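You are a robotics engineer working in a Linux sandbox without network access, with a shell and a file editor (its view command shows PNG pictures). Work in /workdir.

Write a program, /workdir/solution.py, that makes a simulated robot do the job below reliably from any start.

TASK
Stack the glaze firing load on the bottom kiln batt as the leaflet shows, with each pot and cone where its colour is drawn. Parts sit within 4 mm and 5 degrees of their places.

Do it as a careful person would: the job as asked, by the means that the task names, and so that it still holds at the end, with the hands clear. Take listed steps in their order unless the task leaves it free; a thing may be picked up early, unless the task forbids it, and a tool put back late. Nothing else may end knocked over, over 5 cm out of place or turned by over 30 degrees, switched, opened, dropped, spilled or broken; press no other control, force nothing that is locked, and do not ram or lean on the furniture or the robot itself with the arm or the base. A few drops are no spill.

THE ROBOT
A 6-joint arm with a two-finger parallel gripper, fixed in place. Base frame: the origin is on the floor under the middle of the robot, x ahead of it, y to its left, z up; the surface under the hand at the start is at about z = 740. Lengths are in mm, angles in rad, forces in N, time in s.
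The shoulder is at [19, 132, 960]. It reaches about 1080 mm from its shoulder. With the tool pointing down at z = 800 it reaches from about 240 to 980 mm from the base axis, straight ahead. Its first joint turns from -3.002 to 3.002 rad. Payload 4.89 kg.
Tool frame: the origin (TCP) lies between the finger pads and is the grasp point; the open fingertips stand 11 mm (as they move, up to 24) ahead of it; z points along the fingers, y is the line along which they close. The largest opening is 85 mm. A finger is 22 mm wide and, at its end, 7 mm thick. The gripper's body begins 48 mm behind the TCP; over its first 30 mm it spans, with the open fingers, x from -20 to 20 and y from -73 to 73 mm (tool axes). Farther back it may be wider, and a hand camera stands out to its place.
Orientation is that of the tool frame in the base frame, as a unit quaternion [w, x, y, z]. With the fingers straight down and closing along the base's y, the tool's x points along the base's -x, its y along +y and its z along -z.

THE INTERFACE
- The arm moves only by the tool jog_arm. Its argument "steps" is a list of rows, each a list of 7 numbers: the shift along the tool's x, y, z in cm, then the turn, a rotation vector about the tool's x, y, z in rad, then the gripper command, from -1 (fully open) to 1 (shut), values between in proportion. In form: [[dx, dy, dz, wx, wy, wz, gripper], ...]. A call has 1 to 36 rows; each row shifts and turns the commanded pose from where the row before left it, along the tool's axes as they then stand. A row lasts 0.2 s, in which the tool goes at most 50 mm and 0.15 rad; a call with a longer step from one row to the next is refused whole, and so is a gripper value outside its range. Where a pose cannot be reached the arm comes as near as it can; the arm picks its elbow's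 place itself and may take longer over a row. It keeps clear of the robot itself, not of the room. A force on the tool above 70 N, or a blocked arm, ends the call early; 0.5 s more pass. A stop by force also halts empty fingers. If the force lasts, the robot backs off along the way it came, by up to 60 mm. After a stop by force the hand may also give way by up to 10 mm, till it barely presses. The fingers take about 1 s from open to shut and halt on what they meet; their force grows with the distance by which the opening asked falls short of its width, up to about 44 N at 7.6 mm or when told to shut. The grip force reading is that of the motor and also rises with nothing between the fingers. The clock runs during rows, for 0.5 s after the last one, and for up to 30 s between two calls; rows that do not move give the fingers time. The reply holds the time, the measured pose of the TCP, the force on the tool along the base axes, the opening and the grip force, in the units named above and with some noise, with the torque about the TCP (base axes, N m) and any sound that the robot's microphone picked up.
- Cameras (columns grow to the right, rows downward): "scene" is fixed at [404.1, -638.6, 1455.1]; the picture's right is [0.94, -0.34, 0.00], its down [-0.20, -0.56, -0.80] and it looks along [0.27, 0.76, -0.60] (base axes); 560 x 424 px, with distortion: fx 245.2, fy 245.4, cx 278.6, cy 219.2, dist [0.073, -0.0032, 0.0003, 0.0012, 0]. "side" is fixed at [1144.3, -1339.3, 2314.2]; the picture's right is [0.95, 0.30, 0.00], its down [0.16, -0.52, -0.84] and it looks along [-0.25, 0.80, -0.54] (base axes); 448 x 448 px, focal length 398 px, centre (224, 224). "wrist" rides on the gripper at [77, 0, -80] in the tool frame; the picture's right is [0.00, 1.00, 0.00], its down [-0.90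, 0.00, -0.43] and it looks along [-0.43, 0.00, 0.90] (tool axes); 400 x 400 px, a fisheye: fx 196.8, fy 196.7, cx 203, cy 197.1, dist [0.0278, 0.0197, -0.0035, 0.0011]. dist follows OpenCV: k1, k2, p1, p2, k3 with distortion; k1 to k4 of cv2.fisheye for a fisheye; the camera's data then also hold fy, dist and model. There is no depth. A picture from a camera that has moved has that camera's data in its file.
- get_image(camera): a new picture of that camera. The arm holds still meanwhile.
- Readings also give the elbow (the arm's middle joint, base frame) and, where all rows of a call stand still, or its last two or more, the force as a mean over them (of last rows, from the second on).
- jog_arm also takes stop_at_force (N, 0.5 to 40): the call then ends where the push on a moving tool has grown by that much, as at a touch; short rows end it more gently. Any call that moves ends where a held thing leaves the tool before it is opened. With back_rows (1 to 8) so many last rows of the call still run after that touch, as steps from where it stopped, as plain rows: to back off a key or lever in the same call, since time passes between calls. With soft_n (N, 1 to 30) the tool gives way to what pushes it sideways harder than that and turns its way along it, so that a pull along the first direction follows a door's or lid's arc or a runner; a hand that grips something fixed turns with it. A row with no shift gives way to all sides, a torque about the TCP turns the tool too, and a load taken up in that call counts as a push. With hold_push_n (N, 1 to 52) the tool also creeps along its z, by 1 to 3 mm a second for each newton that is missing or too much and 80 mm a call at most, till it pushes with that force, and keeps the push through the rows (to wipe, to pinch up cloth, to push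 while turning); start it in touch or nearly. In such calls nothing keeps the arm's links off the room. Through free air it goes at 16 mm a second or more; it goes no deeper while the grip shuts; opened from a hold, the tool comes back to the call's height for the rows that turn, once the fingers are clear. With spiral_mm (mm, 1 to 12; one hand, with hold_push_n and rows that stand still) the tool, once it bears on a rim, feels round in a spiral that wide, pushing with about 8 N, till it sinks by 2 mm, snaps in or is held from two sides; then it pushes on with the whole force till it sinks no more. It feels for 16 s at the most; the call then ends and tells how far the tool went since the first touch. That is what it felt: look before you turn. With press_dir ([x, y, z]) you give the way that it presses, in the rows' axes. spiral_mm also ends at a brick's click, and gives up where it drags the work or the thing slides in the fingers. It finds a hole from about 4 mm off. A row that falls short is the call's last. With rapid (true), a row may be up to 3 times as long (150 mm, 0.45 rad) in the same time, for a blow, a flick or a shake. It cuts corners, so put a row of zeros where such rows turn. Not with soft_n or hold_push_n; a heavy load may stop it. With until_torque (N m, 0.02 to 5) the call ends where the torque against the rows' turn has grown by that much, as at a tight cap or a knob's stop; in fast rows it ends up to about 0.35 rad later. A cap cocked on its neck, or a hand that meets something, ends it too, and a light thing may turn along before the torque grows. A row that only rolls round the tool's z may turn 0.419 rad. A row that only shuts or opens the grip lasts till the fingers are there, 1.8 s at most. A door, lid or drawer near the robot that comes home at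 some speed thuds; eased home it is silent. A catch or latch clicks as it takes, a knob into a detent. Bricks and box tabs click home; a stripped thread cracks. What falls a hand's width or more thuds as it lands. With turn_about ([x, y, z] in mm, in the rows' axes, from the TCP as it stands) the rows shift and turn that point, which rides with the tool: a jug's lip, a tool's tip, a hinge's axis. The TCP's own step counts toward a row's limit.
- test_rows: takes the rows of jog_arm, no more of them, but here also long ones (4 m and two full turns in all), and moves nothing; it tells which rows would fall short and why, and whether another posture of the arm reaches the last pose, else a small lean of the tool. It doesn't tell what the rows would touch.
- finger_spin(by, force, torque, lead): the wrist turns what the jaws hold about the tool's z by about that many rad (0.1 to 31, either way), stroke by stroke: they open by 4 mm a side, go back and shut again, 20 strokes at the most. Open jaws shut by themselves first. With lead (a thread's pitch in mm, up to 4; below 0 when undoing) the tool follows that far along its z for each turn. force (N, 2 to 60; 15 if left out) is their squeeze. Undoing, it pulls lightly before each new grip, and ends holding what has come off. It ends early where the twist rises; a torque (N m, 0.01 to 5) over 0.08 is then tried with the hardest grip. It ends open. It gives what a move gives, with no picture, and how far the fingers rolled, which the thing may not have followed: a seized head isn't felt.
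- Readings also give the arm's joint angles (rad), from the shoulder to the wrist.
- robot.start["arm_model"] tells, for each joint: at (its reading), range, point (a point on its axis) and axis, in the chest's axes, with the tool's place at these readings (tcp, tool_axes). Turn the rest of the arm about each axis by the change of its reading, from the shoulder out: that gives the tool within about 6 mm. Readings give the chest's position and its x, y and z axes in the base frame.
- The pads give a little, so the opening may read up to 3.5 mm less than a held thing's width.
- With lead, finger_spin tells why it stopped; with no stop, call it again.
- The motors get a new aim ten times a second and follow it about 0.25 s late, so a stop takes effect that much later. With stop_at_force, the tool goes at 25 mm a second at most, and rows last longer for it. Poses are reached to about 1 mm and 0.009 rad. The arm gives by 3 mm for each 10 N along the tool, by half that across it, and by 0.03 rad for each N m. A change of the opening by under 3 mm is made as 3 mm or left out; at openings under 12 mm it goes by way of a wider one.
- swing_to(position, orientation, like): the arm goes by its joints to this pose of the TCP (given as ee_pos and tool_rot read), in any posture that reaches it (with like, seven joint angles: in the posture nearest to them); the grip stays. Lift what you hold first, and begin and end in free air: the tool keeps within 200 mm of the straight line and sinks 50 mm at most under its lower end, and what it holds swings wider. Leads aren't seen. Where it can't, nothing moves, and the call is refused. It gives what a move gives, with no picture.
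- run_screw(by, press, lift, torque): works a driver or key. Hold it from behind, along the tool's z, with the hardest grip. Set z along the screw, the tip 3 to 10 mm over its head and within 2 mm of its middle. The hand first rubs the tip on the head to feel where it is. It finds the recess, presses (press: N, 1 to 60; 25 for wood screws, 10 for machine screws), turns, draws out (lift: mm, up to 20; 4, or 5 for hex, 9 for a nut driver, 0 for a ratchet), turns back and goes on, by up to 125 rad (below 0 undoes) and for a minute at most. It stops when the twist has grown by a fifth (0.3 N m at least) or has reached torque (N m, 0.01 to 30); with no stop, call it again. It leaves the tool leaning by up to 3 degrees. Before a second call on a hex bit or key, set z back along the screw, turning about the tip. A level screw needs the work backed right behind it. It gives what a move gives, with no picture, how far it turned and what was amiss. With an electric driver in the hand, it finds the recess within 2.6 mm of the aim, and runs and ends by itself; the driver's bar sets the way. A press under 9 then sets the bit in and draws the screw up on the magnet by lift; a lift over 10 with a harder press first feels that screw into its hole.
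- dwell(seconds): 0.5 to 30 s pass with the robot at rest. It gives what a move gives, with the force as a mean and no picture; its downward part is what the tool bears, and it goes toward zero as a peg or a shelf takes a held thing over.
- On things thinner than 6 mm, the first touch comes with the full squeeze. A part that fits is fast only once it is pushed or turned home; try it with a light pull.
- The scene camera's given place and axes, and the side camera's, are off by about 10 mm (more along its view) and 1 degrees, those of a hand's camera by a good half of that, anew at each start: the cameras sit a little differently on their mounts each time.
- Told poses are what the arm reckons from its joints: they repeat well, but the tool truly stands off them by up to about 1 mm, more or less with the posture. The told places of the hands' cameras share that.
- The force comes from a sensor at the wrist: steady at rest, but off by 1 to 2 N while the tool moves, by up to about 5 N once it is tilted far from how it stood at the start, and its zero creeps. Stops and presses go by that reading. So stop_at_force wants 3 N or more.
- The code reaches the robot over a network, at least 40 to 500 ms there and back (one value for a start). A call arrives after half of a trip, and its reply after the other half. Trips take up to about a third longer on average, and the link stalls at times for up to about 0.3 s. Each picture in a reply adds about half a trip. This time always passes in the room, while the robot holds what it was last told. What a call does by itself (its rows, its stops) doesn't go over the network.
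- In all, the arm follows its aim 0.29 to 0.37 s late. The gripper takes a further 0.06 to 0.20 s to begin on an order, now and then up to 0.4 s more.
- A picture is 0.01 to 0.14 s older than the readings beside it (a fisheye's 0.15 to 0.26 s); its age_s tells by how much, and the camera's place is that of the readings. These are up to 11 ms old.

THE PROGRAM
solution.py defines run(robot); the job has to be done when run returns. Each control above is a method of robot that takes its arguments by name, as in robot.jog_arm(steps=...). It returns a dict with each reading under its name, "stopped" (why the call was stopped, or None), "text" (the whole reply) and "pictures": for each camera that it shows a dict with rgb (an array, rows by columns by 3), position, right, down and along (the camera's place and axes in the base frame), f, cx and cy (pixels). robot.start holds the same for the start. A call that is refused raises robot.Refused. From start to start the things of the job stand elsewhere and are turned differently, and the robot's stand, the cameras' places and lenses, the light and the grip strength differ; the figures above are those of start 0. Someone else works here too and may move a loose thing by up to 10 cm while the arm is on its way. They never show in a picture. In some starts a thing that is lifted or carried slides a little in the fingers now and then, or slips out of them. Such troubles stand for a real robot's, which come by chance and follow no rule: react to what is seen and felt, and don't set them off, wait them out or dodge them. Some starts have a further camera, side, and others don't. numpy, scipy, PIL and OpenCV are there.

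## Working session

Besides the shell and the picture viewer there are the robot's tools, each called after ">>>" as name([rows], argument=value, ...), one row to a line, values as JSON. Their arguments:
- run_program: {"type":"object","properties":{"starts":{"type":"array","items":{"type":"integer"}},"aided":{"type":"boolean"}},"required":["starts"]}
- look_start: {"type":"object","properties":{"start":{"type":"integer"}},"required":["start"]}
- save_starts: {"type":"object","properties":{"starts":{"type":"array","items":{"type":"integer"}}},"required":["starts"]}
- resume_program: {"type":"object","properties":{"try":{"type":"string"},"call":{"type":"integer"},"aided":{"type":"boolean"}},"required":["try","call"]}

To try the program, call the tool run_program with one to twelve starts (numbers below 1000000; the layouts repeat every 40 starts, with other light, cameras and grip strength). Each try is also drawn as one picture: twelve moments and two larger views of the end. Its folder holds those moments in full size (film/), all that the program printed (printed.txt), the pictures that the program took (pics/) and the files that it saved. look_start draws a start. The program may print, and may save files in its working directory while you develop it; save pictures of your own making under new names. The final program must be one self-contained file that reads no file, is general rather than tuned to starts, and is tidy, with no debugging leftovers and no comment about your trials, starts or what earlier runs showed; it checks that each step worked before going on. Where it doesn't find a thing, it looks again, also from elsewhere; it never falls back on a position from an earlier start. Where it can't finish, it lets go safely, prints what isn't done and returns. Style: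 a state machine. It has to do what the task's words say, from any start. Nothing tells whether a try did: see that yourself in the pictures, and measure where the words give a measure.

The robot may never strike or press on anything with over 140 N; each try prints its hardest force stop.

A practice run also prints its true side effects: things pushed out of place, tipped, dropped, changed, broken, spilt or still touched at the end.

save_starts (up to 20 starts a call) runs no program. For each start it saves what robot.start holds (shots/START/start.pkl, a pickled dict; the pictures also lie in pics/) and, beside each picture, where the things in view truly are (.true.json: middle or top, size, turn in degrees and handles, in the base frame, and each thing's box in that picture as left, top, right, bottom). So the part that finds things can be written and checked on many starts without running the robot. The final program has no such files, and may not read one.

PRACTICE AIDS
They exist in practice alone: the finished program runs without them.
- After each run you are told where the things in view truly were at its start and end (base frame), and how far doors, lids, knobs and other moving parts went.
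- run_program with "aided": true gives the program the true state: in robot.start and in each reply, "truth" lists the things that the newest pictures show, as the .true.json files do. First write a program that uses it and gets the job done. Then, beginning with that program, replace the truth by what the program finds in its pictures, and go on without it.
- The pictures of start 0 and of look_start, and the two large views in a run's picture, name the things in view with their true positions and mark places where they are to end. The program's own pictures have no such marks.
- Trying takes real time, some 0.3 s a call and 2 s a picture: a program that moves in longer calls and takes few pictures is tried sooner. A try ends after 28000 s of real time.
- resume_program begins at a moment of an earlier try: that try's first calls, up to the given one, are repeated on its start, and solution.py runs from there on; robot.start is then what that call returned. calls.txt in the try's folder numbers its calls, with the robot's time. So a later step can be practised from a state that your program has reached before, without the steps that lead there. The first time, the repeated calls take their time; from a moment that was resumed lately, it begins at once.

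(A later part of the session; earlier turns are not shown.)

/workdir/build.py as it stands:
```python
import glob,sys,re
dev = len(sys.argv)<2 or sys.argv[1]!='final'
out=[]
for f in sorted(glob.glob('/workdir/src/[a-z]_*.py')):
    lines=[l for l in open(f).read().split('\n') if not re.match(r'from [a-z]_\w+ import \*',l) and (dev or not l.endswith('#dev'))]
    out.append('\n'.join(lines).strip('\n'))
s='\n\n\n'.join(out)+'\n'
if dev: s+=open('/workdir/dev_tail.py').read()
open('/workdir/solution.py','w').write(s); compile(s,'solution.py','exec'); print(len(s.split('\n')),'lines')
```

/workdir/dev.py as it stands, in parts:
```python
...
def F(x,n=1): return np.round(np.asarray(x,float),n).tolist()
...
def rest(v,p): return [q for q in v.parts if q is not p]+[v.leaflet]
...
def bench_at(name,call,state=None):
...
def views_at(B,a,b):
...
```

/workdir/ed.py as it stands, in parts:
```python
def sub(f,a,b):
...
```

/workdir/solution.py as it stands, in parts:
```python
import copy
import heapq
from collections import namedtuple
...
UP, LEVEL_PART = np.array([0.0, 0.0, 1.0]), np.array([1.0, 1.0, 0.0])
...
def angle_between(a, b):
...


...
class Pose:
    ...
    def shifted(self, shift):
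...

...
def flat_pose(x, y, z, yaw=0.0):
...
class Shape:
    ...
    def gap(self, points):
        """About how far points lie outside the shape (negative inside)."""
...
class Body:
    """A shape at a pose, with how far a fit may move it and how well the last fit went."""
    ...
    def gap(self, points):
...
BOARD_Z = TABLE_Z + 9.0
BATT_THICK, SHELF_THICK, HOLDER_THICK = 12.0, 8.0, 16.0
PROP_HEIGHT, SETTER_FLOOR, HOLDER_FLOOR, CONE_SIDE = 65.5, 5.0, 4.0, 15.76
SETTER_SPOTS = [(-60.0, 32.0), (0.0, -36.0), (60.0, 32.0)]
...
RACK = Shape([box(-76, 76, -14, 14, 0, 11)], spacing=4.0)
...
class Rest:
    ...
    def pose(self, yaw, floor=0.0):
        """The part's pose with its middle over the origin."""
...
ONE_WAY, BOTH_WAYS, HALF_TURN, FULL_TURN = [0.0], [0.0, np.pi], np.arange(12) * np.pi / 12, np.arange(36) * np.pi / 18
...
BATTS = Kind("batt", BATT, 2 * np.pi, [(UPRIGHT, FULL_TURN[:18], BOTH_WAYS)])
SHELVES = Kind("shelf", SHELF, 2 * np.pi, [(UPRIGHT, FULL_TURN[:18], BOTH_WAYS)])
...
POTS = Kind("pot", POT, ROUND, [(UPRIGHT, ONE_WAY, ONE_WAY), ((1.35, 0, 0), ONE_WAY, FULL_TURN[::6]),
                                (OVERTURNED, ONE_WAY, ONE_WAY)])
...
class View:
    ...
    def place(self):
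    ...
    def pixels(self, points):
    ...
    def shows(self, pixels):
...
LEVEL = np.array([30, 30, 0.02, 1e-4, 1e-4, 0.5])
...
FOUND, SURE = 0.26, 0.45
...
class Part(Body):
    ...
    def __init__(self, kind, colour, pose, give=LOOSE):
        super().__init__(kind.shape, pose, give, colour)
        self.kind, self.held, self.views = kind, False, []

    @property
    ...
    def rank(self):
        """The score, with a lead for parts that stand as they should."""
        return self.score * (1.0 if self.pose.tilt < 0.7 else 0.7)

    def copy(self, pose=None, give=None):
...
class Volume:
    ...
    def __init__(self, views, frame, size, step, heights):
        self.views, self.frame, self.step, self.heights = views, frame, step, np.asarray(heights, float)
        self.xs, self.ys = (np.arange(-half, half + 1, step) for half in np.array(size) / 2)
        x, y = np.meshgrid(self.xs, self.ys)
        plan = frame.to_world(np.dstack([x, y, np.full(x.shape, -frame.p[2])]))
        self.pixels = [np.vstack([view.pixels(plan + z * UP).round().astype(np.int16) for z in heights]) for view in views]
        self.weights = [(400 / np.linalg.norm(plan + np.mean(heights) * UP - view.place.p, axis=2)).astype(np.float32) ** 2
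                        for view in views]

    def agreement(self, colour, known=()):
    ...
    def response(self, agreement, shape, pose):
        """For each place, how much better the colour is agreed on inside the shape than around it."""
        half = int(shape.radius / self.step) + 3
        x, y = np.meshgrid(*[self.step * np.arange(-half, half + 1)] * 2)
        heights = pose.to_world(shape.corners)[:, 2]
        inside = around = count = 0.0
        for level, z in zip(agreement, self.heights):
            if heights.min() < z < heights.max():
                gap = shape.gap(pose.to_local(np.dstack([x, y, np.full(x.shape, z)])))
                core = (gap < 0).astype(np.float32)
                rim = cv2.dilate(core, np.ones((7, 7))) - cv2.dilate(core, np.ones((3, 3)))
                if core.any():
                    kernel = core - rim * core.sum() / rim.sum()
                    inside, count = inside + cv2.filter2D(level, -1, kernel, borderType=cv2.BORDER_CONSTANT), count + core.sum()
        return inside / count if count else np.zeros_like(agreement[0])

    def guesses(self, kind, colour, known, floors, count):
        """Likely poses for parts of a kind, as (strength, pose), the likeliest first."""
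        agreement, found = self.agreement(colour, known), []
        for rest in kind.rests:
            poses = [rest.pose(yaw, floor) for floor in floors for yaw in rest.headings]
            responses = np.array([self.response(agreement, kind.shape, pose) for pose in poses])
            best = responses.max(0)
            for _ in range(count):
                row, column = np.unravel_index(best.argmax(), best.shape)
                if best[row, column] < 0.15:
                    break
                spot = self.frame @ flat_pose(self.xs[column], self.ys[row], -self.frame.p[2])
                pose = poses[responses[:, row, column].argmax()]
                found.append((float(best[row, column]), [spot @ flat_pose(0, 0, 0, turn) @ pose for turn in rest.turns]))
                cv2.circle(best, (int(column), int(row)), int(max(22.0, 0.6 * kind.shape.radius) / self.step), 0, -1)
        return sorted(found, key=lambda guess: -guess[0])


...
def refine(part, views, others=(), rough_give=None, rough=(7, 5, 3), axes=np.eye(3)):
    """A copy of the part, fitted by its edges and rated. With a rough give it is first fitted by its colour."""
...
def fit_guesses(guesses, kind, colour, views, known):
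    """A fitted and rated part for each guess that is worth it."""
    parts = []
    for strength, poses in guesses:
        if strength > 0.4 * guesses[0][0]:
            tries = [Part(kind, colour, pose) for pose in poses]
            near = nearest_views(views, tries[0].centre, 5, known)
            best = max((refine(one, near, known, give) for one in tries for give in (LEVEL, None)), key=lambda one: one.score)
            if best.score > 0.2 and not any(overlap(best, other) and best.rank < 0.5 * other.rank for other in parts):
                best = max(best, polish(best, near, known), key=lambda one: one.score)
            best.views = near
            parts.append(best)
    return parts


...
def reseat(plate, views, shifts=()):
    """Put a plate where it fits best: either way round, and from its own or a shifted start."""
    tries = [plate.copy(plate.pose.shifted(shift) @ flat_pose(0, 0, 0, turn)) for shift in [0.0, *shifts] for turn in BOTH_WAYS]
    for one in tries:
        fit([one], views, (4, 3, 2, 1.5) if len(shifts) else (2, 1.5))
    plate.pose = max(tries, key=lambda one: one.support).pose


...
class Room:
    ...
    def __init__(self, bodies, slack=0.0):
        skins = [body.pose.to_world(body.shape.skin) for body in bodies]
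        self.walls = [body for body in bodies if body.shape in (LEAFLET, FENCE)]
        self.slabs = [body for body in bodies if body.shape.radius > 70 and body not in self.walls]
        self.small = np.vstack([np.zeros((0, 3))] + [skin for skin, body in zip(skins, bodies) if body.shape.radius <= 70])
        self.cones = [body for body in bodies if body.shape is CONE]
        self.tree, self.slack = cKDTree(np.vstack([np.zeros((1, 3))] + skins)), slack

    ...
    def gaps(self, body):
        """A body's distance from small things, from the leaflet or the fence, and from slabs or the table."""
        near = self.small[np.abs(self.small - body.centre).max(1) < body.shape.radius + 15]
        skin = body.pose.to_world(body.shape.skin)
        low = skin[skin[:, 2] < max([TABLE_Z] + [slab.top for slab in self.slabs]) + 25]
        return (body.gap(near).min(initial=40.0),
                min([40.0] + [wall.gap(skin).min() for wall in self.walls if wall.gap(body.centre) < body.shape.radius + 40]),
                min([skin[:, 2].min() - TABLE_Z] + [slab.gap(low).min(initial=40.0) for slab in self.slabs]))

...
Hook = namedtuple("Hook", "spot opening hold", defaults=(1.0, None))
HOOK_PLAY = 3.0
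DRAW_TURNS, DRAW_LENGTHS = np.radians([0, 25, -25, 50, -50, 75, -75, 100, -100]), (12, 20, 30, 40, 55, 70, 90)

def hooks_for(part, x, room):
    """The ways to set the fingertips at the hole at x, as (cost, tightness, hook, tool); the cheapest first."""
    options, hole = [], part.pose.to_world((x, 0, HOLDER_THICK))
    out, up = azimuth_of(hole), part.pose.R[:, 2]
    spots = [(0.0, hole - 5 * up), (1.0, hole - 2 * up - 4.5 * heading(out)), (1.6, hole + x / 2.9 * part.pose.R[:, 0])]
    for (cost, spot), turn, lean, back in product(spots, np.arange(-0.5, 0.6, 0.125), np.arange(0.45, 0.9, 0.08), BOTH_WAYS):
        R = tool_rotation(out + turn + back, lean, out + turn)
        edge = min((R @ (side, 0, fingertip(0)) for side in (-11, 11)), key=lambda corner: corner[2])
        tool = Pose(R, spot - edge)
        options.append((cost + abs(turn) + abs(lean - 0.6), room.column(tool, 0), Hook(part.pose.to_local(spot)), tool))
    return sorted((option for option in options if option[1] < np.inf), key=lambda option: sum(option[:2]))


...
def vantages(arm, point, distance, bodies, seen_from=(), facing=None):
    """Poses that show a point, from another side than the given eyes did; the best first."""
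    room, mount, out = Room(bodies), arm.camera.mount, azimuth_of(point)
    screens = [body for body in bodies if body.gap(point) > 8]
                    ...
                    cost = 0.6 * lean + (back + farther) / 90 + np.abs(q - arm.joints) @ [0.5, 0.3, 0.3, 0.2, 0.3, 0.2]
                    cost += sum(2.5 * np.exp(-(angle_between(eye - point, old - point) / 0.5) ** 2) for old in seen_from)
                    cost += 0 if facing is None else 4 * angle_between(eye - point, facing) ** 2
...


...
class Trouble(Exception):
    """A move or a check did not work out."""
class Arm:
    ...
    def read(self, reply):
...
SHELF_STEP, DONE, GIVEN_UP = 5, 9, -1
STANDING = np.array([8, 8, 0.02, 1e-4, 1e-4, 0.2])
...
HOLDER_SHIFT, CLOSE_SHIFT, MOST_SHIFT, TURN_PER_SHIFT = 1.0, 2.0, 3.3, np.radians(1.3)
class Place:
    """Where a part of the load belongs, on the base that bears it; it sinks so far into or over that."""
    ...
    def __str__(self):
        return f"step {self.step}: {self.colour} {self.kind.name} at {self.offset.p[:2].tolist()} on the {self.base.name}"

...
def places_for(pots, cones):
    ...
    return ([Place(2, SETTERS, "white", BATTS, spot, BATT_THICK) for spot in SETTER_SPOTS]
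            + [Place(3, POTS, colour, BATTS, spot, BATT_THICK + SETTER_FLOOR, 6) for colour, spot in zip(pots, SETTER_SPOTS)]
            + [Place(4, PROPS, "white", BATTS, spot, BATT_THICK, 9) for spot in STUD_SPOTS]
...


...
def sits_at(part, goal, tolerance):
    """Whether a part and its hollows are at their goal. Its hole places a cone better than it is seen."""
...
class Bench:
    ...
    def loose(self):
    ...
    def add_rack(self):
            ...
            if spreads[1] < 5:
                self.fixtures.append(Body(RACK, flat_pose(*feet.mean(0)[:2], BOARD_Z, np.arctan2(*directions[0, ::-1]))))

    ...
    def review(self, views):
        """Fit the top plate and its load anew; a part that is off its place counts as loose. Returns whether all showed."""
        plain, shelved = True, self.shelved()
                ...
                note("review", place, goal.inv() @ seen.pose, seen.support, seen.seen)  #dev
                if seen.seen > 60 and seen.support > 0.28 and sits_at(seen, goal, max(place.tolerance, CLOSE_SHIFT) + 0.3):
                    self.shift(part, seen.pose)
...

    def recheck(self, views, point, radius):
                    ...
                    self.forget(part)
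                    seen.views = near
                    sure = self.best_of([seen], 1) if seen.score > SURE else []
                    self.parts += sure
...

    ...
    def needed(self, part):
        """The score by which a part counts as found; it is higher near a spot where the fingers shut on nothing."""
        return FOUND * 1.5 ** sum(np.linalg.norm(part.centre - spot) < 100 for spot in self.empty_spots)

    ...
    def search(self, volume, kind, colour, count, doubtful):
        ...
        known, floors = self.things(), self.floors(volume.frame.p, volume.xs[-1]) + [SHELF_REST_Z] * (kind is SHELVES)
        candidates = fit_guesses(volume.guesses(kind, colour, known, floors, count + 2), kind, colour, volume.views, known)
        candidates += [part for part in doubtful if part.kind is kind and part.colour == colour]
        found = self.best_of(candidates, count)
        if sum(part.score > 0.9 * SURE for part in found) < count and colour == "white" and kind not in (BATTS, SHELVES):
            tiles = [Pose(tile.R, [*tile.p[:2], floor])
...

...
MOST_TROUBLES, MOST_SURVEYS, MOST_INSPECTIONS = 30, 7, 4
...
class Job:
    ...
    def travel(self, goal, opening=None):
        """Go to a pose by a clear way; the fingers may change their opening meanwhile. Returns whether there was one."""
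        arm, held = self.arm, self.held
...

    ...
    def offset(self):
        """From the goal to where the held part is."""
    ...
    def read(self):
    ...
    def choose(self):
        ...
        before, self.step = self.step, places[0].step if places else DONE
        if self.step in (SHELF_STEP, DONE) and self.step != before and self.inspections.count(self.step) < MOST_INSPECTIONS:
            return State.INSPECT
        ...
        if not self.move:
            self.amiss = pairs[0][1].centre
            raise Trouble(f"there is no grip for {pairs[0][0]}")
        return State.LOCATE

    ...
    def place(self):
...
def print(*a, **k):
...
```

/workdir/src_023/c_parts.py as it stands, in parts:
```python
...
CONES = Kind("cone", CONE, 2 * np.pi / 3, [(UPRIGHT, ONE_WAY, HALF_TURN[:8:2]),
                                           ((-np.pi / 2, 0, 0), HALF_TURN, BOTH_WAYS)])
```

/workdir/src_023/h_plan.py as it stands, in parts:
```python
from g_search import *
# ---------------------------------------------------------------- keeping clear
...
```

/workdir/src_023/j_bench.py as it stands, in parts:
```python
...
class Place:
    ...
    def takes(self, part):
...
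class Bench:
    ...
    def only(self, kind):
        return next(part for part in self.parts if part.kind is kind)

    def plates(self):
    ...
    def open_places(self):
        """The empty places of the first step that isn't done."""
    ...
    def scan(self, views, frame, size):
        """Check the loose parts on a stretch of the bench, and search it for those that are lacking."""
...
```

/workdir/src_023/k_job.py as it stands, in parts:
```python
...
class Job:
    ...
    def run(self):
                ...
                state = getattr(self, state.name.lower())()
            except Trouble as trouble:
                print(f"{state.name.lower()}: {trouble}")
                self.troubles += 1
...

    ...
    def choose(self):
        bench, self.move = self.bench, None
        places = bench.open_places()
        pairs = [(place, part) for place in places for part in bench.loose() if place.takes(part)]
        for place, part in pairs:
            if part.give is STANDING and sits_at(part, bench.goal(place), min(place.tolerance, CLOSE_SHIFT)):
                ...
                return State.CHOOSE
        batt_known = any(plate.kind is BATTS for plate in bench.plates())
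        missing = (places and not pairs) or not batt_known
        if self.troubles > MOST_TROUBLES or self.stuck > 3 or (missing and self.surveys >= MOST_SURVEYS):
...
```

```bash
cd /workdir; cat src/d_view.py src/f_fit.py; cat ed.py
```

```text
from c_parts import *
# ---------------------------------------------------------------- colours
# log(red / green), log(blue / green), their spread along and across the hue, log brightness, its spread

COLOURS = {
    "white": (0.02, -0.08, 0.060, 0.025, -0.10, 0.25),
    "clay": (0.11, -0.15, 0.045, 0.025, 0.03, 0.16),
    "grey": (0.03, -0.05, 0.070, 0.035, -1.00, 0.25),
    "terracotta": (0.45, -0.26, 0.080, 0.050, -0.32, 0.28),
    "red": (0.65, -0.16, 0.090, 0.055, -0.50, 0.28),
    "blue": (-0.26, 0.39, 0.090, 0.035, -0.75, 0.30),
    "yellow": (0.18, -0.88, 0.200, 0.070, -0.38, 0.30),
    "teal": (-0.65, -0.05, 0.170, 0.070, -0.80, 0.35),
    "pink": (0.45, 0.10, 0.100, 0.060, -0.43, 0.33),
    "green": (-0.32, -0.58, 0.130, 0.080, -0.85, 0.40),
    "board": (0.145, -0.26, 0.040, 0.028, -0.05, 0.16),
    "dark wood": (0.24, -0.28, 0.100, 0.035, -0.80, 0.35),
    "table": (-0.16, 0.15, 0.060, 0.030, -0.15, 0.25),
}
NEUTRAL, PLATE_TINT = np.array([-0.03, 0.0]), np.array([0.02, -0.095])


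def tints(rgb):
    logs = np.log(rgb + 6.0)
    return logs[..., 0] - logs[..., 1], logs[..., 2] - logs[..., 1]


def classify(rgb, exposure, cast):
    """For each colour, how likely it is (0 to 255) that each pixel shows it."""
    red, blue = tints(rgb)
    brightness = np.log((rgb.max(-1) + 1) / exposure)
    clipped = (rgb[..., 0] > 250) & (rgb[..., 1] < 250)
    odds = {}
    for name, (mean_red, mean_blue, lengthwise, crosswise, level, spread) in COLOURS.items():
        cos, sin = unit(np.array([mean_red, mean_blue]) - NEUTRAL).tolist()
        a, b = red - float(mean_red + cast[0]), blue - float(mean_blue + cast[1])
        a = np.where(clipped & (a < 0), 0.3 * a, a)
        miss = (((a * cos + b * sin) / lengthwise) ** 2 + ((b * cos - a * sin) / crosswise) ** 2
                + ((brightness - level) / spread) ** 2)
        odds[name] = (1 + miss / 6) ** -4.5 / (lengthwise * crosswise * spread)
    total = sum(odds.values()) + 1.0
    odds["white"] += odds.pop("clay")
    return {name: (255 * value / total + 0.5).astype(np.uint8) for name, value in odds.items()}


# ---------------------------------------------------------------- the hand and its camera


def fingertip(opening):
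    """How far the fingertips stand ahead of the TCP."""
    return -33.0 + np.sqrt(57.5 ** 2 - (opening / 2 - 5.7) ** 2)


def hand_pieces(opening):
    """The gripper as convex pieces in the tool frame."""
    tip, face = fingertip(opening), opening / 2
    right = [box(-11, 11, face, face + 8, tip - 38, tip),
             np.vstack([box(-11, 11, face + 2, face + 8, tip - 57, tip - 16),
                        box(-14, 14, face + 8, face + 31, tip - 57, tip - 44)]),
             np.vstack([box(-20, 20, face + 1, face + 14, tip - 51, tip - 38), box(-20, 20, 6, 20, -84, -70)]),
             np.vstack([box(-14, 14, face + 18, face + 31, tip - 57, tip - 45),
                        box(-14, 14, 30, 50 + 0.22 * opening, -95, -66)])]
    palm = np.vstack([box(-20, 20, -22, 22, -52, -50), turned((40, -68), (42, -95), count=12)])
    return right + [piece * [1, -1, 1] for piece in right] + [palm]


def rotation_of(quaternion):
    w, x, y, z = quaternion
    return Rotation.from_quat([x, y, z, w]).as_matrix()


def told_place(picture):
    axes = np.column_stack([picture["right"], picture["down"], picture["along"]])
    u, _, vt = np.linalg.svd(axes)
    return Pose(u @ vt, picture["position"])


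class Camera:
    """The wrist camera: its fisheye lens, its told mount and how far that is off."""

    def __init__(self, picture, tool):
        self.focal = np.array([picture["f"], picture["fy"]], float)
        self.centre = np.array([picture["cx"], picture["cy"]], float)
        self.lens = np.array([*picture["dist"][::-1], 1.0])
        self.told_mount, self.readings = tool.inv() @ told_place(picture), 0
        self.calibrated, self.cast = False, np.zeros(2)
        self.correct(np.zeros(6))

    def correct(self, error):
        self.error, self.correction = error, Pose().nudged(error)
        self.mount = self.told_mount @ self.correction

    def note(self, picture, tool):
        """Average the told mount over the pictures, against the noise of the readings."""
        self.readings += 1
        self.told_mount = between(self.told_mount, tool.inv() @ told_place(picture), 1 / self.readings)
        self.correct(self.error)

    def project(self, points):
        r = np.hypot(points[..., 0], points[..., 1]) + 1e-9
        theta = np.minimum(np.arctan2(r, points[..., 2]), 1.6)
        return points[..., :2] * (theta * np.polyval(self.lens, theta * theta) / r)[..., None] * self.focal + self.centre


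def sample(image, pixels, method=cv2.INTER_LINEAR):
    """The image's values at pixel positions given as a 2-D array of (column, row)."""
    if pixels.dtype == np.int16:
        return cv2.remap(image, pixels, None, cv2.INTER_NEAREST, borderMode=cv2.BORDER_CONSTANT)
    return cv2.remap(image, pixels.astype(np.float32), None, method, borderMode=cv2.BORDER_CONSTANT)


class View:
    """One wrist picture, with the place it was taken from."""

    def __init__(self, picture, camera, opening):
        self.camera, self.opening = camera, opening
        self.told = told_place(picture)
        self.rgb = np.ascontiguousarray(picture["rgb"], np.uint8)
        self.smooth = cv2.GaussianBlur(self.rgb.astype(np.float32), (0, 0), 0.6)
        self.forget()

    def forget(self):
        """Drop what was worked out under an earlier calibration."""
        self.maps = {}

    @property
    def place(self):
        return self.told @ self.camera.correction

    @property
    def tool(self):
        return self.told @ self.camera.told_mount.inv()

    def pixels(self, points):
        return self.camera.project(self.place.to_local(points))

    @property
    def clear(self):
        """1 where the picture shows the room, 0 on the hand and outside the lens's circle."""
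        if "clear" not in self.maps:
            blind = np.zeros(self.rgb.shape[:2], np.uint8)
            for piece in hand_pieces(self.opening):
                outline = self.camera.project(self.camera.mount.to_local(piece))
                cv2.fillConvexPoly(blind, cv2.convexHull(outline.round().astype(np.int32)), 1)
            margin = 5 if self.camera.calibrated else 25
            blind = cv2.dilate(blind, np.ones((margin, margin), np.uint8))
            rows, columns = np.indices(blind.shape)
            radius = np.hypot(columns - self.camera.centre[0], rows - self.camera.centre[1])
            blind[(radius > 0.5 * blind.shape[0]) & (self.smooth.max(2) < 12)] = 1
            blind[[0, -1], :] = blind[:, [0, -1]] = 1
            self.maps["clear"] = 1 - cv2.dilate(blind, np.ones((3, 3), np.uint8))
        return self.maps["clear"]

    def shows(self, pixels):
        return sample(self.clear, np.atleast_2d(pixels)[None])[0] > 0

    def likeness(self, colour, pixels):
        """From 0 to 1, how much the picture looks like the colour at the pixels."""
        if "colours" not in self.maps:
            exposure = float(np.percentile(self.smooth.max(2)[self.clear > 0], 80))
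            self.maps["colours"] = classify(self.smooth, max(exposure, 120.0), self.camera.cast)
        return sample(self.maps["colours"][colour], pixels) / np.float32(255)

    @property
    def grain(self):
        """For each pixel, the cosine and sine of twice the edge's direction, scaled by how clear the edge is."""
        if "grain" not in self.maps:
            x, y = (cv2.Sobel(self.smooth, cv2.CV_32F, *order, scale=1 / 8) for order in ((1, 0), (0, 1)))
            xx, xy, yy = (x * x).sum(2), (x * y).sum(2), (y * y).sum(2)
            self.maps["grain"] = cv2.GaussianBlur(np.dstack([xx - yy, 2 * xy]) / (xx + yy + 36)[..., None], (0, 0), 0.7)
        return self.maps["grain"]

    def covered(self, bodies, margin=5):
        """1 on and near the bodies' images."""
        mask = np.zeros(self.rgb.shape[:2], np.uint8)
        for body in bodies:
            outline = self.pixels(body.pose.to_world(np.vstack([body.shape.corners, body.shape.points])))
            cv2.fillConvexPoly(mask, cv2.convexHull(outline.round().astype(np.int32)), 1)
        return cv2.dilate(mask, np.ones((margin, margin), np.uint8))
from d_view import *
# ---------------------------------------------------------------- fitting shapes to pictures

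FREE = np.array([30, 30, 30, 0.5, 0.5, 0.5])
LEVEL = np.array([30, 30, 0.02, 1e-4, 1e-4, 0.5])
MOUNT_GIVE = np.array([8, 8, 8, 0.02, 0.02, 0.02])
STEP = 0.5


def visible_contour(body, view, others=()):
    """The body's edge points in a view: local points, pixels, outward normals and kinds."""
    eye = view.place.p
    points, tangents, outward, kinds = body.shape.contour(body.pose.to_local(eye))
    if not len(points):
        return points, np.zeros((0, 2)), np.zeros((0, 2)), kinds
    world = body.pose.to_world(np.stack([points, points + 0.1 * tangents, points + 0.1 * outward]))
    pixels, ahead, outside = view.pixels(world)
    normals = unit(ahead - pixels)[:, ::-1] * [1, -1]
    normals *= np.where(((outside - pixels) * normals).sum(1) < 0, -1, 1)[:, None]
    end_on = np.abs((unit(eye - world[0]) * (tangents @ body.pose.R.T)).sum(1)) > 0.97
    keep = view.shows(pixels) & ~end_on & (points[:, 2] > body.sunk)
    for other in others:
        if keep.any():
            keep[keep] = ~other.hides(world[0][keep], eye)
    return points[keep], pixels[keep], normals[keep], kinds[keep]


def in_the_way(others, body, eye):
    """Those of the other bodies that might hide some of this one."""
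    line = np.linspace(body.centre, eye, 16)
    return [other for other in others if other is not body and other.gap(line).min() < body.shape.radius + 10
            and other.top > body.bottom + 1]


def search_lines(pixels, normals, reach):
    offsets = np.arange(-reach, reach + STEP / 2, STEP)
    return offsets, pixels[:, None] + offsets[:, None] * normals[:, None]


def strongest(response, offsets, reach):
    """For each line of responses, the offset and height of its best peak; near peaks are preferred."""
    left, here, right = response[:, :-2], response[:, 1:-1], response[:, 2:]
    offsets = offsets[1:-1]
    peaks = here * ((here >= left) & (here > right)) * np.exp(-(offsets / reach) ** 2) * (np.abs(offsets) <= reach)
    rows, best = np.arange(len(here)), peaks.argmax(1)
    a, b, c = left[rows, best], here[rows, best], right[rows, best]
    shift = np.clip(0.5 * (a - c) / np.minimum(a - 2 * b + c, -1e-6), -1, 1)
    return offsets[best] + STEP * shift, np.where(peaks[rows, best] > 0, b, 0)


def edge_offsets(view, pixels, normals, kinds, reach):
    """How far along its normal each edge truly lies, and how clear it is (0 to 1)."""
    offsets, lines = search_lines(pixels, normals, reach + 2.0)
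    colours = sample(view.smooth, lines, cv2.INTER_CUBIC)
    grey = colours.mean(2)
    step = np.linalg.norm(colours[:, 5:-1] - colours[:, 1:-5], axis=2)
    valley = np.maximum(np.minimum(grey[:, 6:], grey[:, :-6]) - grey[:, 3:-3], 0)
    valley = np.where(valley > 0, (grey[:, 6:] + grey[:, :-6]) / 2 - grey[:, 3:-3], 0)
    response = np.where((kinds == PRINT)[:, None], 5 * valley, step) * sample(view.clear, lines)[:, 3:-3]
    found, height = strongest(response, offsets[3:-3], reach)
    return found, height ** 2 / (height ** 2 + 22.0 ** 2)


def region_offsets(view, colour, pixels, normals, reach):
    """The same for the border of a patch of the given colour."""
    offsets, lines = search_lines(pixels, normals, reach + 3.5)
    total = np.cumsum(view.likeness(colour, lines), axis=1)
    response = (2 * total[:, 6:-6] - total[:, :-12] - total[:, 12:]) / 6
    response *= sample(view.clear, lines)[:, 12:]
    found, height = strongest(np.maximum(response, 0), offsets[6:-6] + STEP / 2, reach)
    return found, np.clip(1.5 * height, 0, 1) ** 2


def fit(bodies, views, reaches=(3, 2, 1.5, 1.5), by_colour=False, others=(), camera=None, axes=np.eye(3)):
    """Move the bodies (and the camera's mount, if given) till their edges meet those in the views.

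    Each body's give says how far it may shift along and turn about the axes.
    """
    starts = [(body.centre, body.pose.R) for body in bodies]
    blockers = [[in_the_way([*bodies, *others], body, view.place.p) for view in views] for body in bodies]
    size = 6 * len(bodies) + 6
    for reach in reaches:
        blocks = []
        for index, body in enumerate(bodies):
            for view, hiding in zip(views, blockers[index]):
                points, pixels, normals, kinds = visible_contour(body, view, hiding)
                if by_colour:
                    points, pixels, normals = (a[kinds == OUTLINE] for a in (points, pixels, normals))
                if len(points) < 5:
                    continue
                if by_colour:
                    found, clarity = region_offsets(view, body.colour, pixels, normals, reach)
                else:
                    found, clarity = edge_offsets(view, pixels, normals, kinds, reach)
                place, world = view.place, body.pose.to_world(points)
                seen = place.to_local(world)
                moved = view.camera.project(seen + 0.01 * np.eye(3)[:, None])
                slope = ((moved - pixels) * normals).sum(2).T / 0.01
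                own = slope @ place.R.T @ axes
                jacobian = np.zeros((len(points), size))
                jacobian[:, 6 * index:6 * index + 6] = np.hstack([own, np.cross((world - body.centre) @ axes, own)])
                jacobian[:, -6:] = -np.hstack([slope, np.cross(seen, slope)])
                blocks.append((jacobian, found, clarity, np.full(len(points), index)))
        if not blocks:
            for body in bodies:
                body.support, body.seen = 0.0, 0
            return
        jacobian, found, clarity, owner = (np.concatenate(column) for column in zip(*blocks))
        give = np.concatenate([body.give for body in bodies] + [MOUNT_GIVE if camera else np.full(6, 1e-7)])
        drift = [np.concatenate([(body.centre - centre) @ axes, rotvec(body.pose.R @ R.T) @ axes])
                 for body, (centre, R) in zip(bodies, starts)]
        drift = np.concatenate(drift + [camera.error if camera else np.zeros(6)])
        scaled, change = jacobian * give, np.zeros(size)
        for width in (reach, reach / 2, reach / 4, reach / 4):
            weight = clarity / (1 + ((found - scaled @ change) / width) ** 2) / (0.3 + reach / 4) ** 2
            change = np.linalg.solve((scaled.T * weight) @ scaled + np.eye(size),
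                                     (scaled.T * weight) @ found - drift / give)
        agree = clarity * np.exp(-((found - scaled @ change) / 0.8) ** 2)
        change *= give
        for index, body in enumerate(bodies):
            pivot = Pose(axes, body.centre)
            body.pose = pivot.nudged(change[6 * index:6 * index + 6]) @ pivot.inv() @ body.pose
            body.seen = int((owner == index).sum())
            body.support = float(agree[owner == index].sum() / max(body.seen, 1))
        if camera:
            camera.correct(camera.error + change[-6:])
def sub(f,a,b):
    f='/workdir/src/'+f.removesuffix('.py')+'.py' if '/' not in f else f
    s=open(f).read(); assert s.count(a)>=1,(f,a); open(f,'w').write(s.replace(a,b))
def between(f,a,b,new):
    f='/workdir/src/'+f.removesuffix('.py')+'.py' if '/' not in f else f
    s=open(f).read(); i=s.index(a); j=s.index(b,i+1) if b else len(s); open(f,'w').write(s[:i]+new+s[j:])
```

```bash
cd /workdir; export OMP_NUM_THREADS=1 OPENBLAS_NUM_THREADS=1; python - <<'E'
from ed import *
sub('g_search','''        self.kind, self.held, self.views = kind, False, []
''','''        self.kind, self.held, self.views, self.lead = kind, False, [], 1.0
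''')
sub('g_search','''        """The score, with a lead for parts that stand as they should."""
        return self.score * (1.0 if self.pose.tilt < 0.7 else 0.7)''','''        """The score, with a lead for parts that stand as they should, and for those that stood there before."""
        return self.score * self.lead * (1.0 if self.pose.tilt < 0.7 else 0.7)''')
sub('g_search','inside = around = count = 0.0','inside = count = 0.0')
sub('g_search','''                    inside, count = inside + cv2.filter2D(level, -1, kernel, borderType=cv2.BORDER_CONSTANT), count + core.sum()
''','''                    inside += cv2.filter2D(level, -1, kernel, borderType=cv2.BORDER_CONSTANT)
                    count += core.sum()
''')
sub('j_bench','''                    seen.views = near
''','''                    seen.views, seen.lead = near, 1.7 if part.give is STANDING else 1.0
''')
sub('j_bench','it is higher near a spot where the fingers shut on nothing.','it is higher near a spot where one was sought in vain.')
sub('k_job','''            self.amiss = pairs[0][1].centre
            raise Trouble(f"there is no grip for {pairs[0][0]}")''','''            place, part = pairs[0]
            self.amiss = part.centre
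            if self.stuck == 1 and part.give is not STANDING:
                bench.empty_spots.append(part.centre)
            raise Trouble(f"there is no grip for {place}")''')
E
python build.py final; cat > lint.py <<'E'
import ast,re,collections
s=open('/workdir/solution.py').read(); T=ast.parse(s)
for i,l in enumerate(s.split('\n'),1):
    if len(l)>120: print(i,len(l),l.strip()[:70])
loads=collections.Counter(n.id for n in ast.walk(T) if isinstance(n,ast.Name) and isinstance(n.ctx,ast.Load))
attrs=collections.Counter(n.attr for n in ast.walk(T) if isinstance(n,ast.Attribute) and isinstance(n.ctx,ast.Load))
for n in T.body:
    names=[]
    if isinstance(n,(ast.FunctionDef,ast.ClassDef)): names=[n.name]
    elif isinstance(n,ast.Assign): names=[m.id for t in n.targets for m in ast.walk(t) if isinstance(m,ast.Name)]
    elif isinstance(n,(ast.Import,ast.ImportFrom)): names=[a.asname or a.name for a in n.names]
    for k in names:
        if not loads[k]: print('unused global',k)
for n in ast.walk(T):
    if isinstance(n,ast.ClassDef):
        for m in n.body:
            if isinstance(m,ast.FunctionDef) and not m.name.startswith('__') and not attrs[m.name]: print('unused method',n.name,m.name)
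    if isinstance(n,ast.Attribute) and isinstance(n.ctx,ast.Store) and not attrs[n.attr]: print('unused attr',n.attr)
    if isinstance(n,ast.FunctionDef):
        st={m.id for m in ast.walk(n) if isinstance(m,ast.Name) and isinstance(m.ctx,ast.Store)}|{a.arg for a in n.args.args}
        ld={m.id for m in ast.walk(n) if isinstance(m,ast.Name) and isinstance(m.ctx,ast.Load)}
        for k in st-ld-{'_','self'}: print('unused local',n.name,k)
import builtins
defined={m.id for m in ast.walk(T) if isinstance(m,ast.Name) and isinstance(m.ctx,ast.Store)}|{m.name for m in ast.walk(T) if isinstance(m,(ast.FunctionDef,ast.ClassDef,ast.ExceptHandler))}|{m.arg for m in ast.walk(T) if isinstance(m,ast.arg)}|{a.asname or a.name for m in ast.walk(T) if isinstance(m,(ast.Import,ast.ImportFrom)) for a in m.names}
print('undefined',set(loads)-defined-set(dir(builtins)))
E
python lint.py
```

```text
2427 lines
506 121 return points[..., :2] * (theta * np.polyval(self.lens, theta * theta)
769 123 self.pixels = [np.vstack([view.pixels(plan + z * UP).round().astype(np
770 123 self.weights = [(400 / np.linalg.norm(plan + np.mean(heights) * UP - v
824 121 found.append((float(best[row, column]), [spot @ flat_pose(0, 0, 0, tur
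985 126 best = max((refine(one, near, known, give) for one in tries for give i
1016 128 tries = [plate.copy(plate.pose.shifted(shift) @ flat_pose(0, 0, 0, tur
1142 123 self.small = np.vstack([np.zeros((0, 3))] + [skin for skin, body in zi
1158 126 min([40.0] + [wall.gap(skin).min() for wall in self.walls if wall.gap(
1336 125 for (cost, spot), turn, lean, back in product(spots, np.arange(-0.5, 0
1465 121 cost += sum(2.5 * np.exp(-(angle_between(eye - point, old - point) / 0
1572 122 return f"step {self.step}: {self.colour} {self.kind.name} at {self.off
1590 125 + [Place(3, POTS, colour, BATTS, spot, BATT_THICK + SETTER_FLOOR, 6) f
1734 121 self.fixtures.append(Body(RACK, flat_pose(*feet.mean(0)[:2], BOARD_Z, 
1746 124 """Fit the top plate and its load anew; a part that is off its place c
1756 123 if seen.seen > 60 and seen.support > 0.28 and sits_at(seen, goal, max(
1823 123 candidates = fit_guesses(volume.guesses(kind, colour, known, floors, c
1826 121 if sum(part.score > 0.9 * SURE for part in found) < count and colour =
1947 121 """Go to a pose by a clear way; the fingers may change their opening m
2110 124 if self.step in (SHELF_STEP, DONE) and self.step != before and self.in
unused global FREE
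unused global run
unused method Job overview
unused method Job calibrate
unused method Job survey
unused method Job seek
unused method Job choose
unused method Job locate
unused method Job drag
unused method Job pick
unused method Job nudge
unused method Job carry
unused method Job release
unused method Job check
unused method Job inspect
unused method Job recover
unused method Job put_back
unused method Job finish
undefined set()
```

```bash
cd /workdir; export OMP_NUM_THREADS=1 OPENBLAS_NUM_THREADS=1; python - <<'E'
from ed import *
sub('f_fit','FREE = np.array([30, 30, 30, 0.5, 0.5, 0.5])\n','')
sub('d_view','''        return points[..., :2] * (theta * np.polyval(self.lens, theta * theta) / r)[..., None] * self.focal + self.centre''',
'''        scale = theta * np.polyval(self.lens, theta * theta) / r
        return points[..., :2] * scale[..., None] * self.focal + self.centre''')
sub('g_search','''        self.pixels = [np.vstack([view.pixels(plan + z * UP).round().astype(np.int16) for z in heights]) for view in views]
        self.weights = [(400 / np.linalg.norm(plan + np.mean(heights) * UP - view.place.p, axis=2)).astype(np.float32) ** 2
                        for view in views]''','''        self.pixels = [np.vstack([view.pixels(plan + z * UP).round().astype(np.int16) for z in heights])
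                       for view in views]
        distances = [np.linalg.norm(plan + np.mean(heights) * UP - view.place.p, axis=2) for view in views]
        self.weights = [(400 / distance).astype(np.float32) ** 2 for distance in distances]''')
sub('g_search','''                found.append((float(best[row, column]), [spot @ flat_pose(0, 0, 0, turn) @ pose for turn in rest.turns]))''',
'''                variants = [spot @ flat_pose(0, 0, 0, turn) @ pose for turn in rest.turns]
                found.append((float(best[row, column]), variants))''')
sub('g_search','''            best = max((refine(one, near, known, give) for one in tries for give in (LEVEL, None)), key=lambda one: one.score)''',
'''            fits = [refine(one, near, known, give) for one in tries for give in (LEVEL, None)]
            best = max(fits, key=lambda one: one.score)''')
sub('g_search','''    tries = [plate.copy(plate.pose.shifted(shift) @ flat_pose(0, 0, 0, turn)) for shift in [0.0, *shifts] for turn in BOTH_WAYS]''',
'''    tries = [plate.copy(plate.pose.shifted(shift) @ flat_pose(0, 0, 0, turn))
             for shift in [0.0, *shifts] for turn in BOTH_WAYS]''')
sub('h_plan','''        self.small = np.vstack([np.zeros((0, 3))] + [skin for skin, body in zip(skins, bodies) if body.shape.radius <= 70])''',
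'''        small = [skin for skin, body in zip(skins, bodies) if body.shape.radius <= 70]
        self.small = np.vstack([np.zeros((0, 3)), *small])''')
sub('h_plan','''        return (body.gap(near).min(initial=40.0),
                min([40.0] + [wall.gap(skin).min() for wall in self.walls if wall.gap(body.centre) < body.shape.radius + 40]),''',
'''        walls = [wall for wall in self.walls if wall.gap(body.centre) < body.shape.radius + 40]
        return (body.gap(near).min(initial=40.0),
                min([40.0] + [wall.gap(skin).min() for wall in walls]),''')
sub('h_plan','''    for (cost, spot), turn, lean, back in product(spots, np.arange(-0.5, 0.6, 0.125), np.arange(0.45, 0.9, 0.08), BOTH_WAYS):''',
'''    for (cost, spot), turn, lean, back in product(spots, HOOK_TURNS, HOOK_LEANS, BOTH_WAYS):''')
sub('h_plan','HOOK_PLAY = 3.0\n','HOOK_PLAY, HOOK_TURNS, HOOK_LEANS = 3.0, np.arange(-0.5, 0.6, 0.125), np.arange(0.45, 0.9, 0.08)\n')
sub('h_plan','''                    cost += sum(2.5 * np.exp(-(angle_between(eye - point, old - point) / 0.5) ** 2) for old in seen_from)''',
'''                    for old in seen_from:
                        cost += 2.5 * np.exp(-(angle_between(eye - point, old - point) / 0.5) ** 2)''')
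sub('j_bench','''        return f"step {self.step}: {self.colour} {self.kind.name} at {self.offset.p[:2].tolist()} on the {self.base.name}"''',
'''        spot = self.offset.p[:2].tolist()
        return f"step {self.step}: {self.colour} {self.kind.name} at {spot} on the {self.base.name}"''')
sub('j_bench','''            + [Place(3, POTS, colour, BATTS, spot, BATT_THICK + SETTER_FLOOR, 6) for colour, spot in zip(pots, SETTER_SPOTS)]''',
'''            + [Place(3, POTS, colour, BATTS, spot, BATT_THICK + SETTER_FLOOR, 6)
               for colour, spot in zip(pots, SETTER_SPOTS)]''')
sub('j_bench','''                self.fixtures.append(Body(RACK, flat_pose(*feet.mean(0)[:2], BOARD_Z, np.arctan2(*directions[0, ::-1]))))''',
'''                yaw = np.arctan2(*directions[0, ::-1])
                self.fixtures.append(Body(RACK, flat_pose(*feet.mean(0)[:2], BOARD_Z, yaw)))''')
sub('j_bench','''"""Fit the top plate and its load anew; a part that is off its place counts as loose. Returns whether all showed."""''',
'''"""Fit the top plate and its load anew; what is off its place counts as loose. Returns whether all showed."""''')
sub('j_bench','''                if seen.seen > 60 and seen.support > 0.28 and sits_at(seen, goal, max(place.tolerance, CLOSE_SHIFT) + 0.3):''',
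'''                tolerance = max(place.tolerance, CLOSE_SHIFT) + 0.3
                if seen.seen > 60 and seen.support > 0.28 and sits_at(seen, goal, tolerance):''')
sub('j_bench','''        candidates = fit_guesses(volume.guesses(kind, colour, known, floors, count + 2), kind, colour, volume.views, known)''',
'''        guesses = volume.guesses(kind, colour, known, floors, count + 2)
        candidates = fit_guesses(guesses, kind, colour, volume.views, known)''')
sub('j_bench','''        if sum(part.score > 0.9 * SURE for part in found) < count and colour == "white" and kind not in (BATTS, SHELVES):''',
'''        unsure = sum(part.score > 0.9 * SURE for part in found) < count
        if unsure and colour == "white" and kind not in (BATTS, SHELVES):''')
sub('k_job','''"""Go to a pose by a clear way; the fingers may change their opening meanwhile. Returns whether there was one."""''',
'''"""Go to a pose by a clear way, with the fingers going to an opening. Returns whether there was a way."""''')
sub('k_job','''        if self.step in (SHELF_STEP, DONE) and self.step != before and self.inspections.count(self.step) < MOST_INSPECTIONS:''',
'''        due = self.step in (SHELF_STEP, DONE) and self.step != before
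        if due and self.inspections.count(self.step) < MOST_INSPECTIONS:''')
sub('a_geo','import copy\n','''"""Stack the glaze firing load on the bottom kiln batt as the leaflet shows.

The wrist camera finds the batt, the shelf and the leaflet, reads the colours off the leaflet and finds the parts by
fitting their shapes to its pictures. A state machine (Job) then takes the leaflet's steps in order; for each part it
plans a grip, looks, picks, carries, sets down by feel and checks. Lengths are in mm, angles in rad, forces in N.
"""
import copy
''')
E
python build.py final; python lint.py | grep -v "method Job"; grep -n "#" solution.py | grep -v "# -----" | head -40; grep -n "note(\|snap(" solution.py
```

```text
2447 lines
unused global run
undefined set()
185:# Which way a mark faces, as (outward from its middle, away from the top or bottom face that it lies in).
318:# Each part's frame lies in the middle of its underside; y points to the back of the drawings.
350:# For the parts that bear others in hollows: what goes in, and where it stands.
353:# The leaflet's frame lies in the middle of its lower edge, with y up the page and z out of it.
362:# To the leaflet's right, this job's stretch of the bench ends and another's things stand. The arm keeps out of there.
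413:# log(red / green), log(blue / green), their spread along and across the hue, log brightness, its spread
1085:# Where the page shows the pots on the setters (step 3), and the pots and cones of the finished load.
1205:# A way to set the pads on a part, at a height and a place along the hand's heading. That spot lies at a depth
1206:# from the fingertips or, without a depth, as high as their lowest corner and by toe towards that corner.
1209:# For each kind: the headings of the hand, its greatest lean, the width, and the ways.
1337:# The shut fingertips in a holder's end hole or pressed on its end; spot is where their lowest edge lies in its frame.
1645:    # ---- what is where
1712:    # ---- keeping the record
1752:    # ---- bringing the record up to date with new views
1866:    # ---- room to put a part aside
1951:    # ---- helpers
2019:    # ---- getting to know the bench
2111:    # ---- moving one part
2389:    # ---- when things go wrong, and the end
503:    def note(self, picture, tool):
1559:        self.camera.note(picture, self.tool)
```

```bash
cd /workdir; export OMP_NUM_THREADS=1 OPENBLAS_NUM_THREADS=1; python - <<'E'
from ed import *
sub('j_bench','''        return next(part for part in self.parts if part.kind is kind)
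''','''        for part in self.parts:
            if part.kind is kind:
                return part
        raise Trouble(f"the {kind.name} is lost from sight")
''')
sub('k_job','''        places = bench.open_places()
        pairs = [(place, part) for place in places for part in bench.loose() if place.takes(part)]
''','''        places, batt_known = bench.open_places(), any(plate.kind is BATTS for plate in bench.plates())
        pairs = [(place, part) for place in places for part in bench.loose() if batt_known and place.takes(part)]
''')
sub('k_job','''        batt_known = any(plate.kind is BATTS for plate in bench.plates())
        missing''','''        missing''')
sub('k_job','''            except Trouble as trouble:
''','''            except (Trouble, np.linalg.LinAlgError) as trouble:
''')
E
cat > t_1178.py <<'E'
from dev import *
B=bench_at('023_start1178',223,'SEEK')
V=views_at(B,224,229)
B.scan(V,flat_pose(457.7,912.4,0),(380,380))
print([(p.colour,F(p.pose.p),F(np.degrees(p.pose.tilt))) for p in B.parts if p.kind is CONES])
E
LOUD=1 python t_1178.py; cat t_end.py; python build.py final; python lint.py | grep -v "method Job"; rm -rf src_024; cp -r src src_024; ls runs | sed 's/.*start//' | sort -n | uniq | tr '\n' ' '
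```

```text
recheck terracotta holder <462.1 905.9 748.6 y-152 t1> 0.45 630 0.08
found terracotta holder <462.2 905.5 749.0 y-152 t0> 0.45 630 True
recheck red cone <349.4 872.4 749.4 y140 t0> 0.65 154 0.64
recheck white cone <436.4 790.6 751.3 y17 t0> 0.58 165 0.54
recheck grey cone <391.4 827.7 745.5 y21 t13> 0.36 80 0.33
found grey cone <393.1 831.5 749.0 y18 t0> 0.33 134 True
candidates grey cone (<593.6 719.0 772.3 y63 t115> 0.49 0.76) (<391.5 827.9 745.4 y21 t12> 0.59 0.61) (<590.3 725.6 743.0 y16 t10> 0.64 0.85) (<391.4 827.7 745.5 y21 t13> 0.59 0.61)
[('red', [349.3, 872.6, 749.0], 0.0), ('white', [436.4, 790.7, 749.0], 0.0), ('grey', [393.1, 831.5, 749.0], 0.0)]
"""Errors of the finished load: from a run's aided log, or from 'truly, at the end' lines pasted into a file."""
import sys,pickle,re,numpy as np
def errors(T):
    b=[t for t in T if 'batt' in t[0]][0]; a=np.radians(b[2]); R=np.array([[np.cos(a),np.sin(a)],[-np.sin(a),np.cos(a)]])
    S=[(-60,32),(0,-36),(60,32)]
    W={'setter':(S,757),'prop':([(0,58),(-88,-58),(88,-58)],788),'blue':([S[0]],779),'yellow':([S[1]],779),'teal':([S[2]],779),'pink':([(-66,36)],848),'green':([(66,36)],848),
       'shelf':([(0,0)],822),'holder':([(0,-48)],834),'red':([(-36,-48)],860),'white':([(0,-48)],860),'grey':([(36,-48)],860)}
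    out=[]
    for n,c,y,*r in T:
        k=next((k for k in W if k in n),None)
        if not k: continue
        p=R@(np.array(c[:2])-b[1][:2])
        if 'firing' in n: t=np.radians(y-b[2]); p=p+2.27*np.array([-np.sin(t),np.cos(t)])
        d=min(np.hypot(*(p-s)) for s in W[k][0]); per={'shelf':360,'holder':180}.get(k,120 if 'firing' in n else 0)
        turn=(y-b[2]+per/2)%per-per/2 if per else 0
        out.append((k,round(float(d),1),round(c[2]-W[k][1]),round(turn),r[0] if r else 0))
    return out
def show(name,T):
    E=errors(T); print(name,len(E),'worst',max((e[1],e[0]) for e in E),'dz',max(abs(e[2]) for e in E),'turn',max((abs(e[3]),e[0]) for e in E),'tilt',max(e[4] for e in E))
for r in sys.argv[1:]:
    if r.endswith('.txt'):
        for l in open(r):
            if 'middle' in l: show(l.split()[0],[(n.strip(),list(map(float,c.split(','))),float(y)) for n,c,y in re.findall(r'([a-z ]+) middle \[([^\]]+)\], turned ([-\d.]+)',l.split(':')[-1])])
        continue
    st,L,*_=pickle.load(open(r+'/log.pkl','rb')); T={}
    for n,k,o in [l for l in L if l[0]=='get_image'][-6:]:
        for t in o.get('truth',[]): T[t['name'],tuple(t['centre'])]=(t['name'],t['centre'],t['yaw'],t['tilt'])
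    show(r,list(T.values()))
2449 lines
unused global run
undefined set()
0 1 2 3 4 5 6 7 9 10 12 13 14 15 16 17 18 20 21 22 24 26 27 28 29 31 34 35 36 37 39 41 44 45 48 51 53 58 59 61 62 63 65 66 70 72 73 76 78 82 84 85 89 95 98 102 112 120 122 123 125 126 128 129 131 138 152 178 1002 1003 1008 1015 1018 1021 1026 1036 1040 1042 1043 1044 1046 1055 1067 1069 1083 1085 1088 1089 1093 1095 1101 1106 1128 1131 1138 1141 1146 1155 1156 1168 1169 1178 1181 1184 1185 1186 1226 1266 
```

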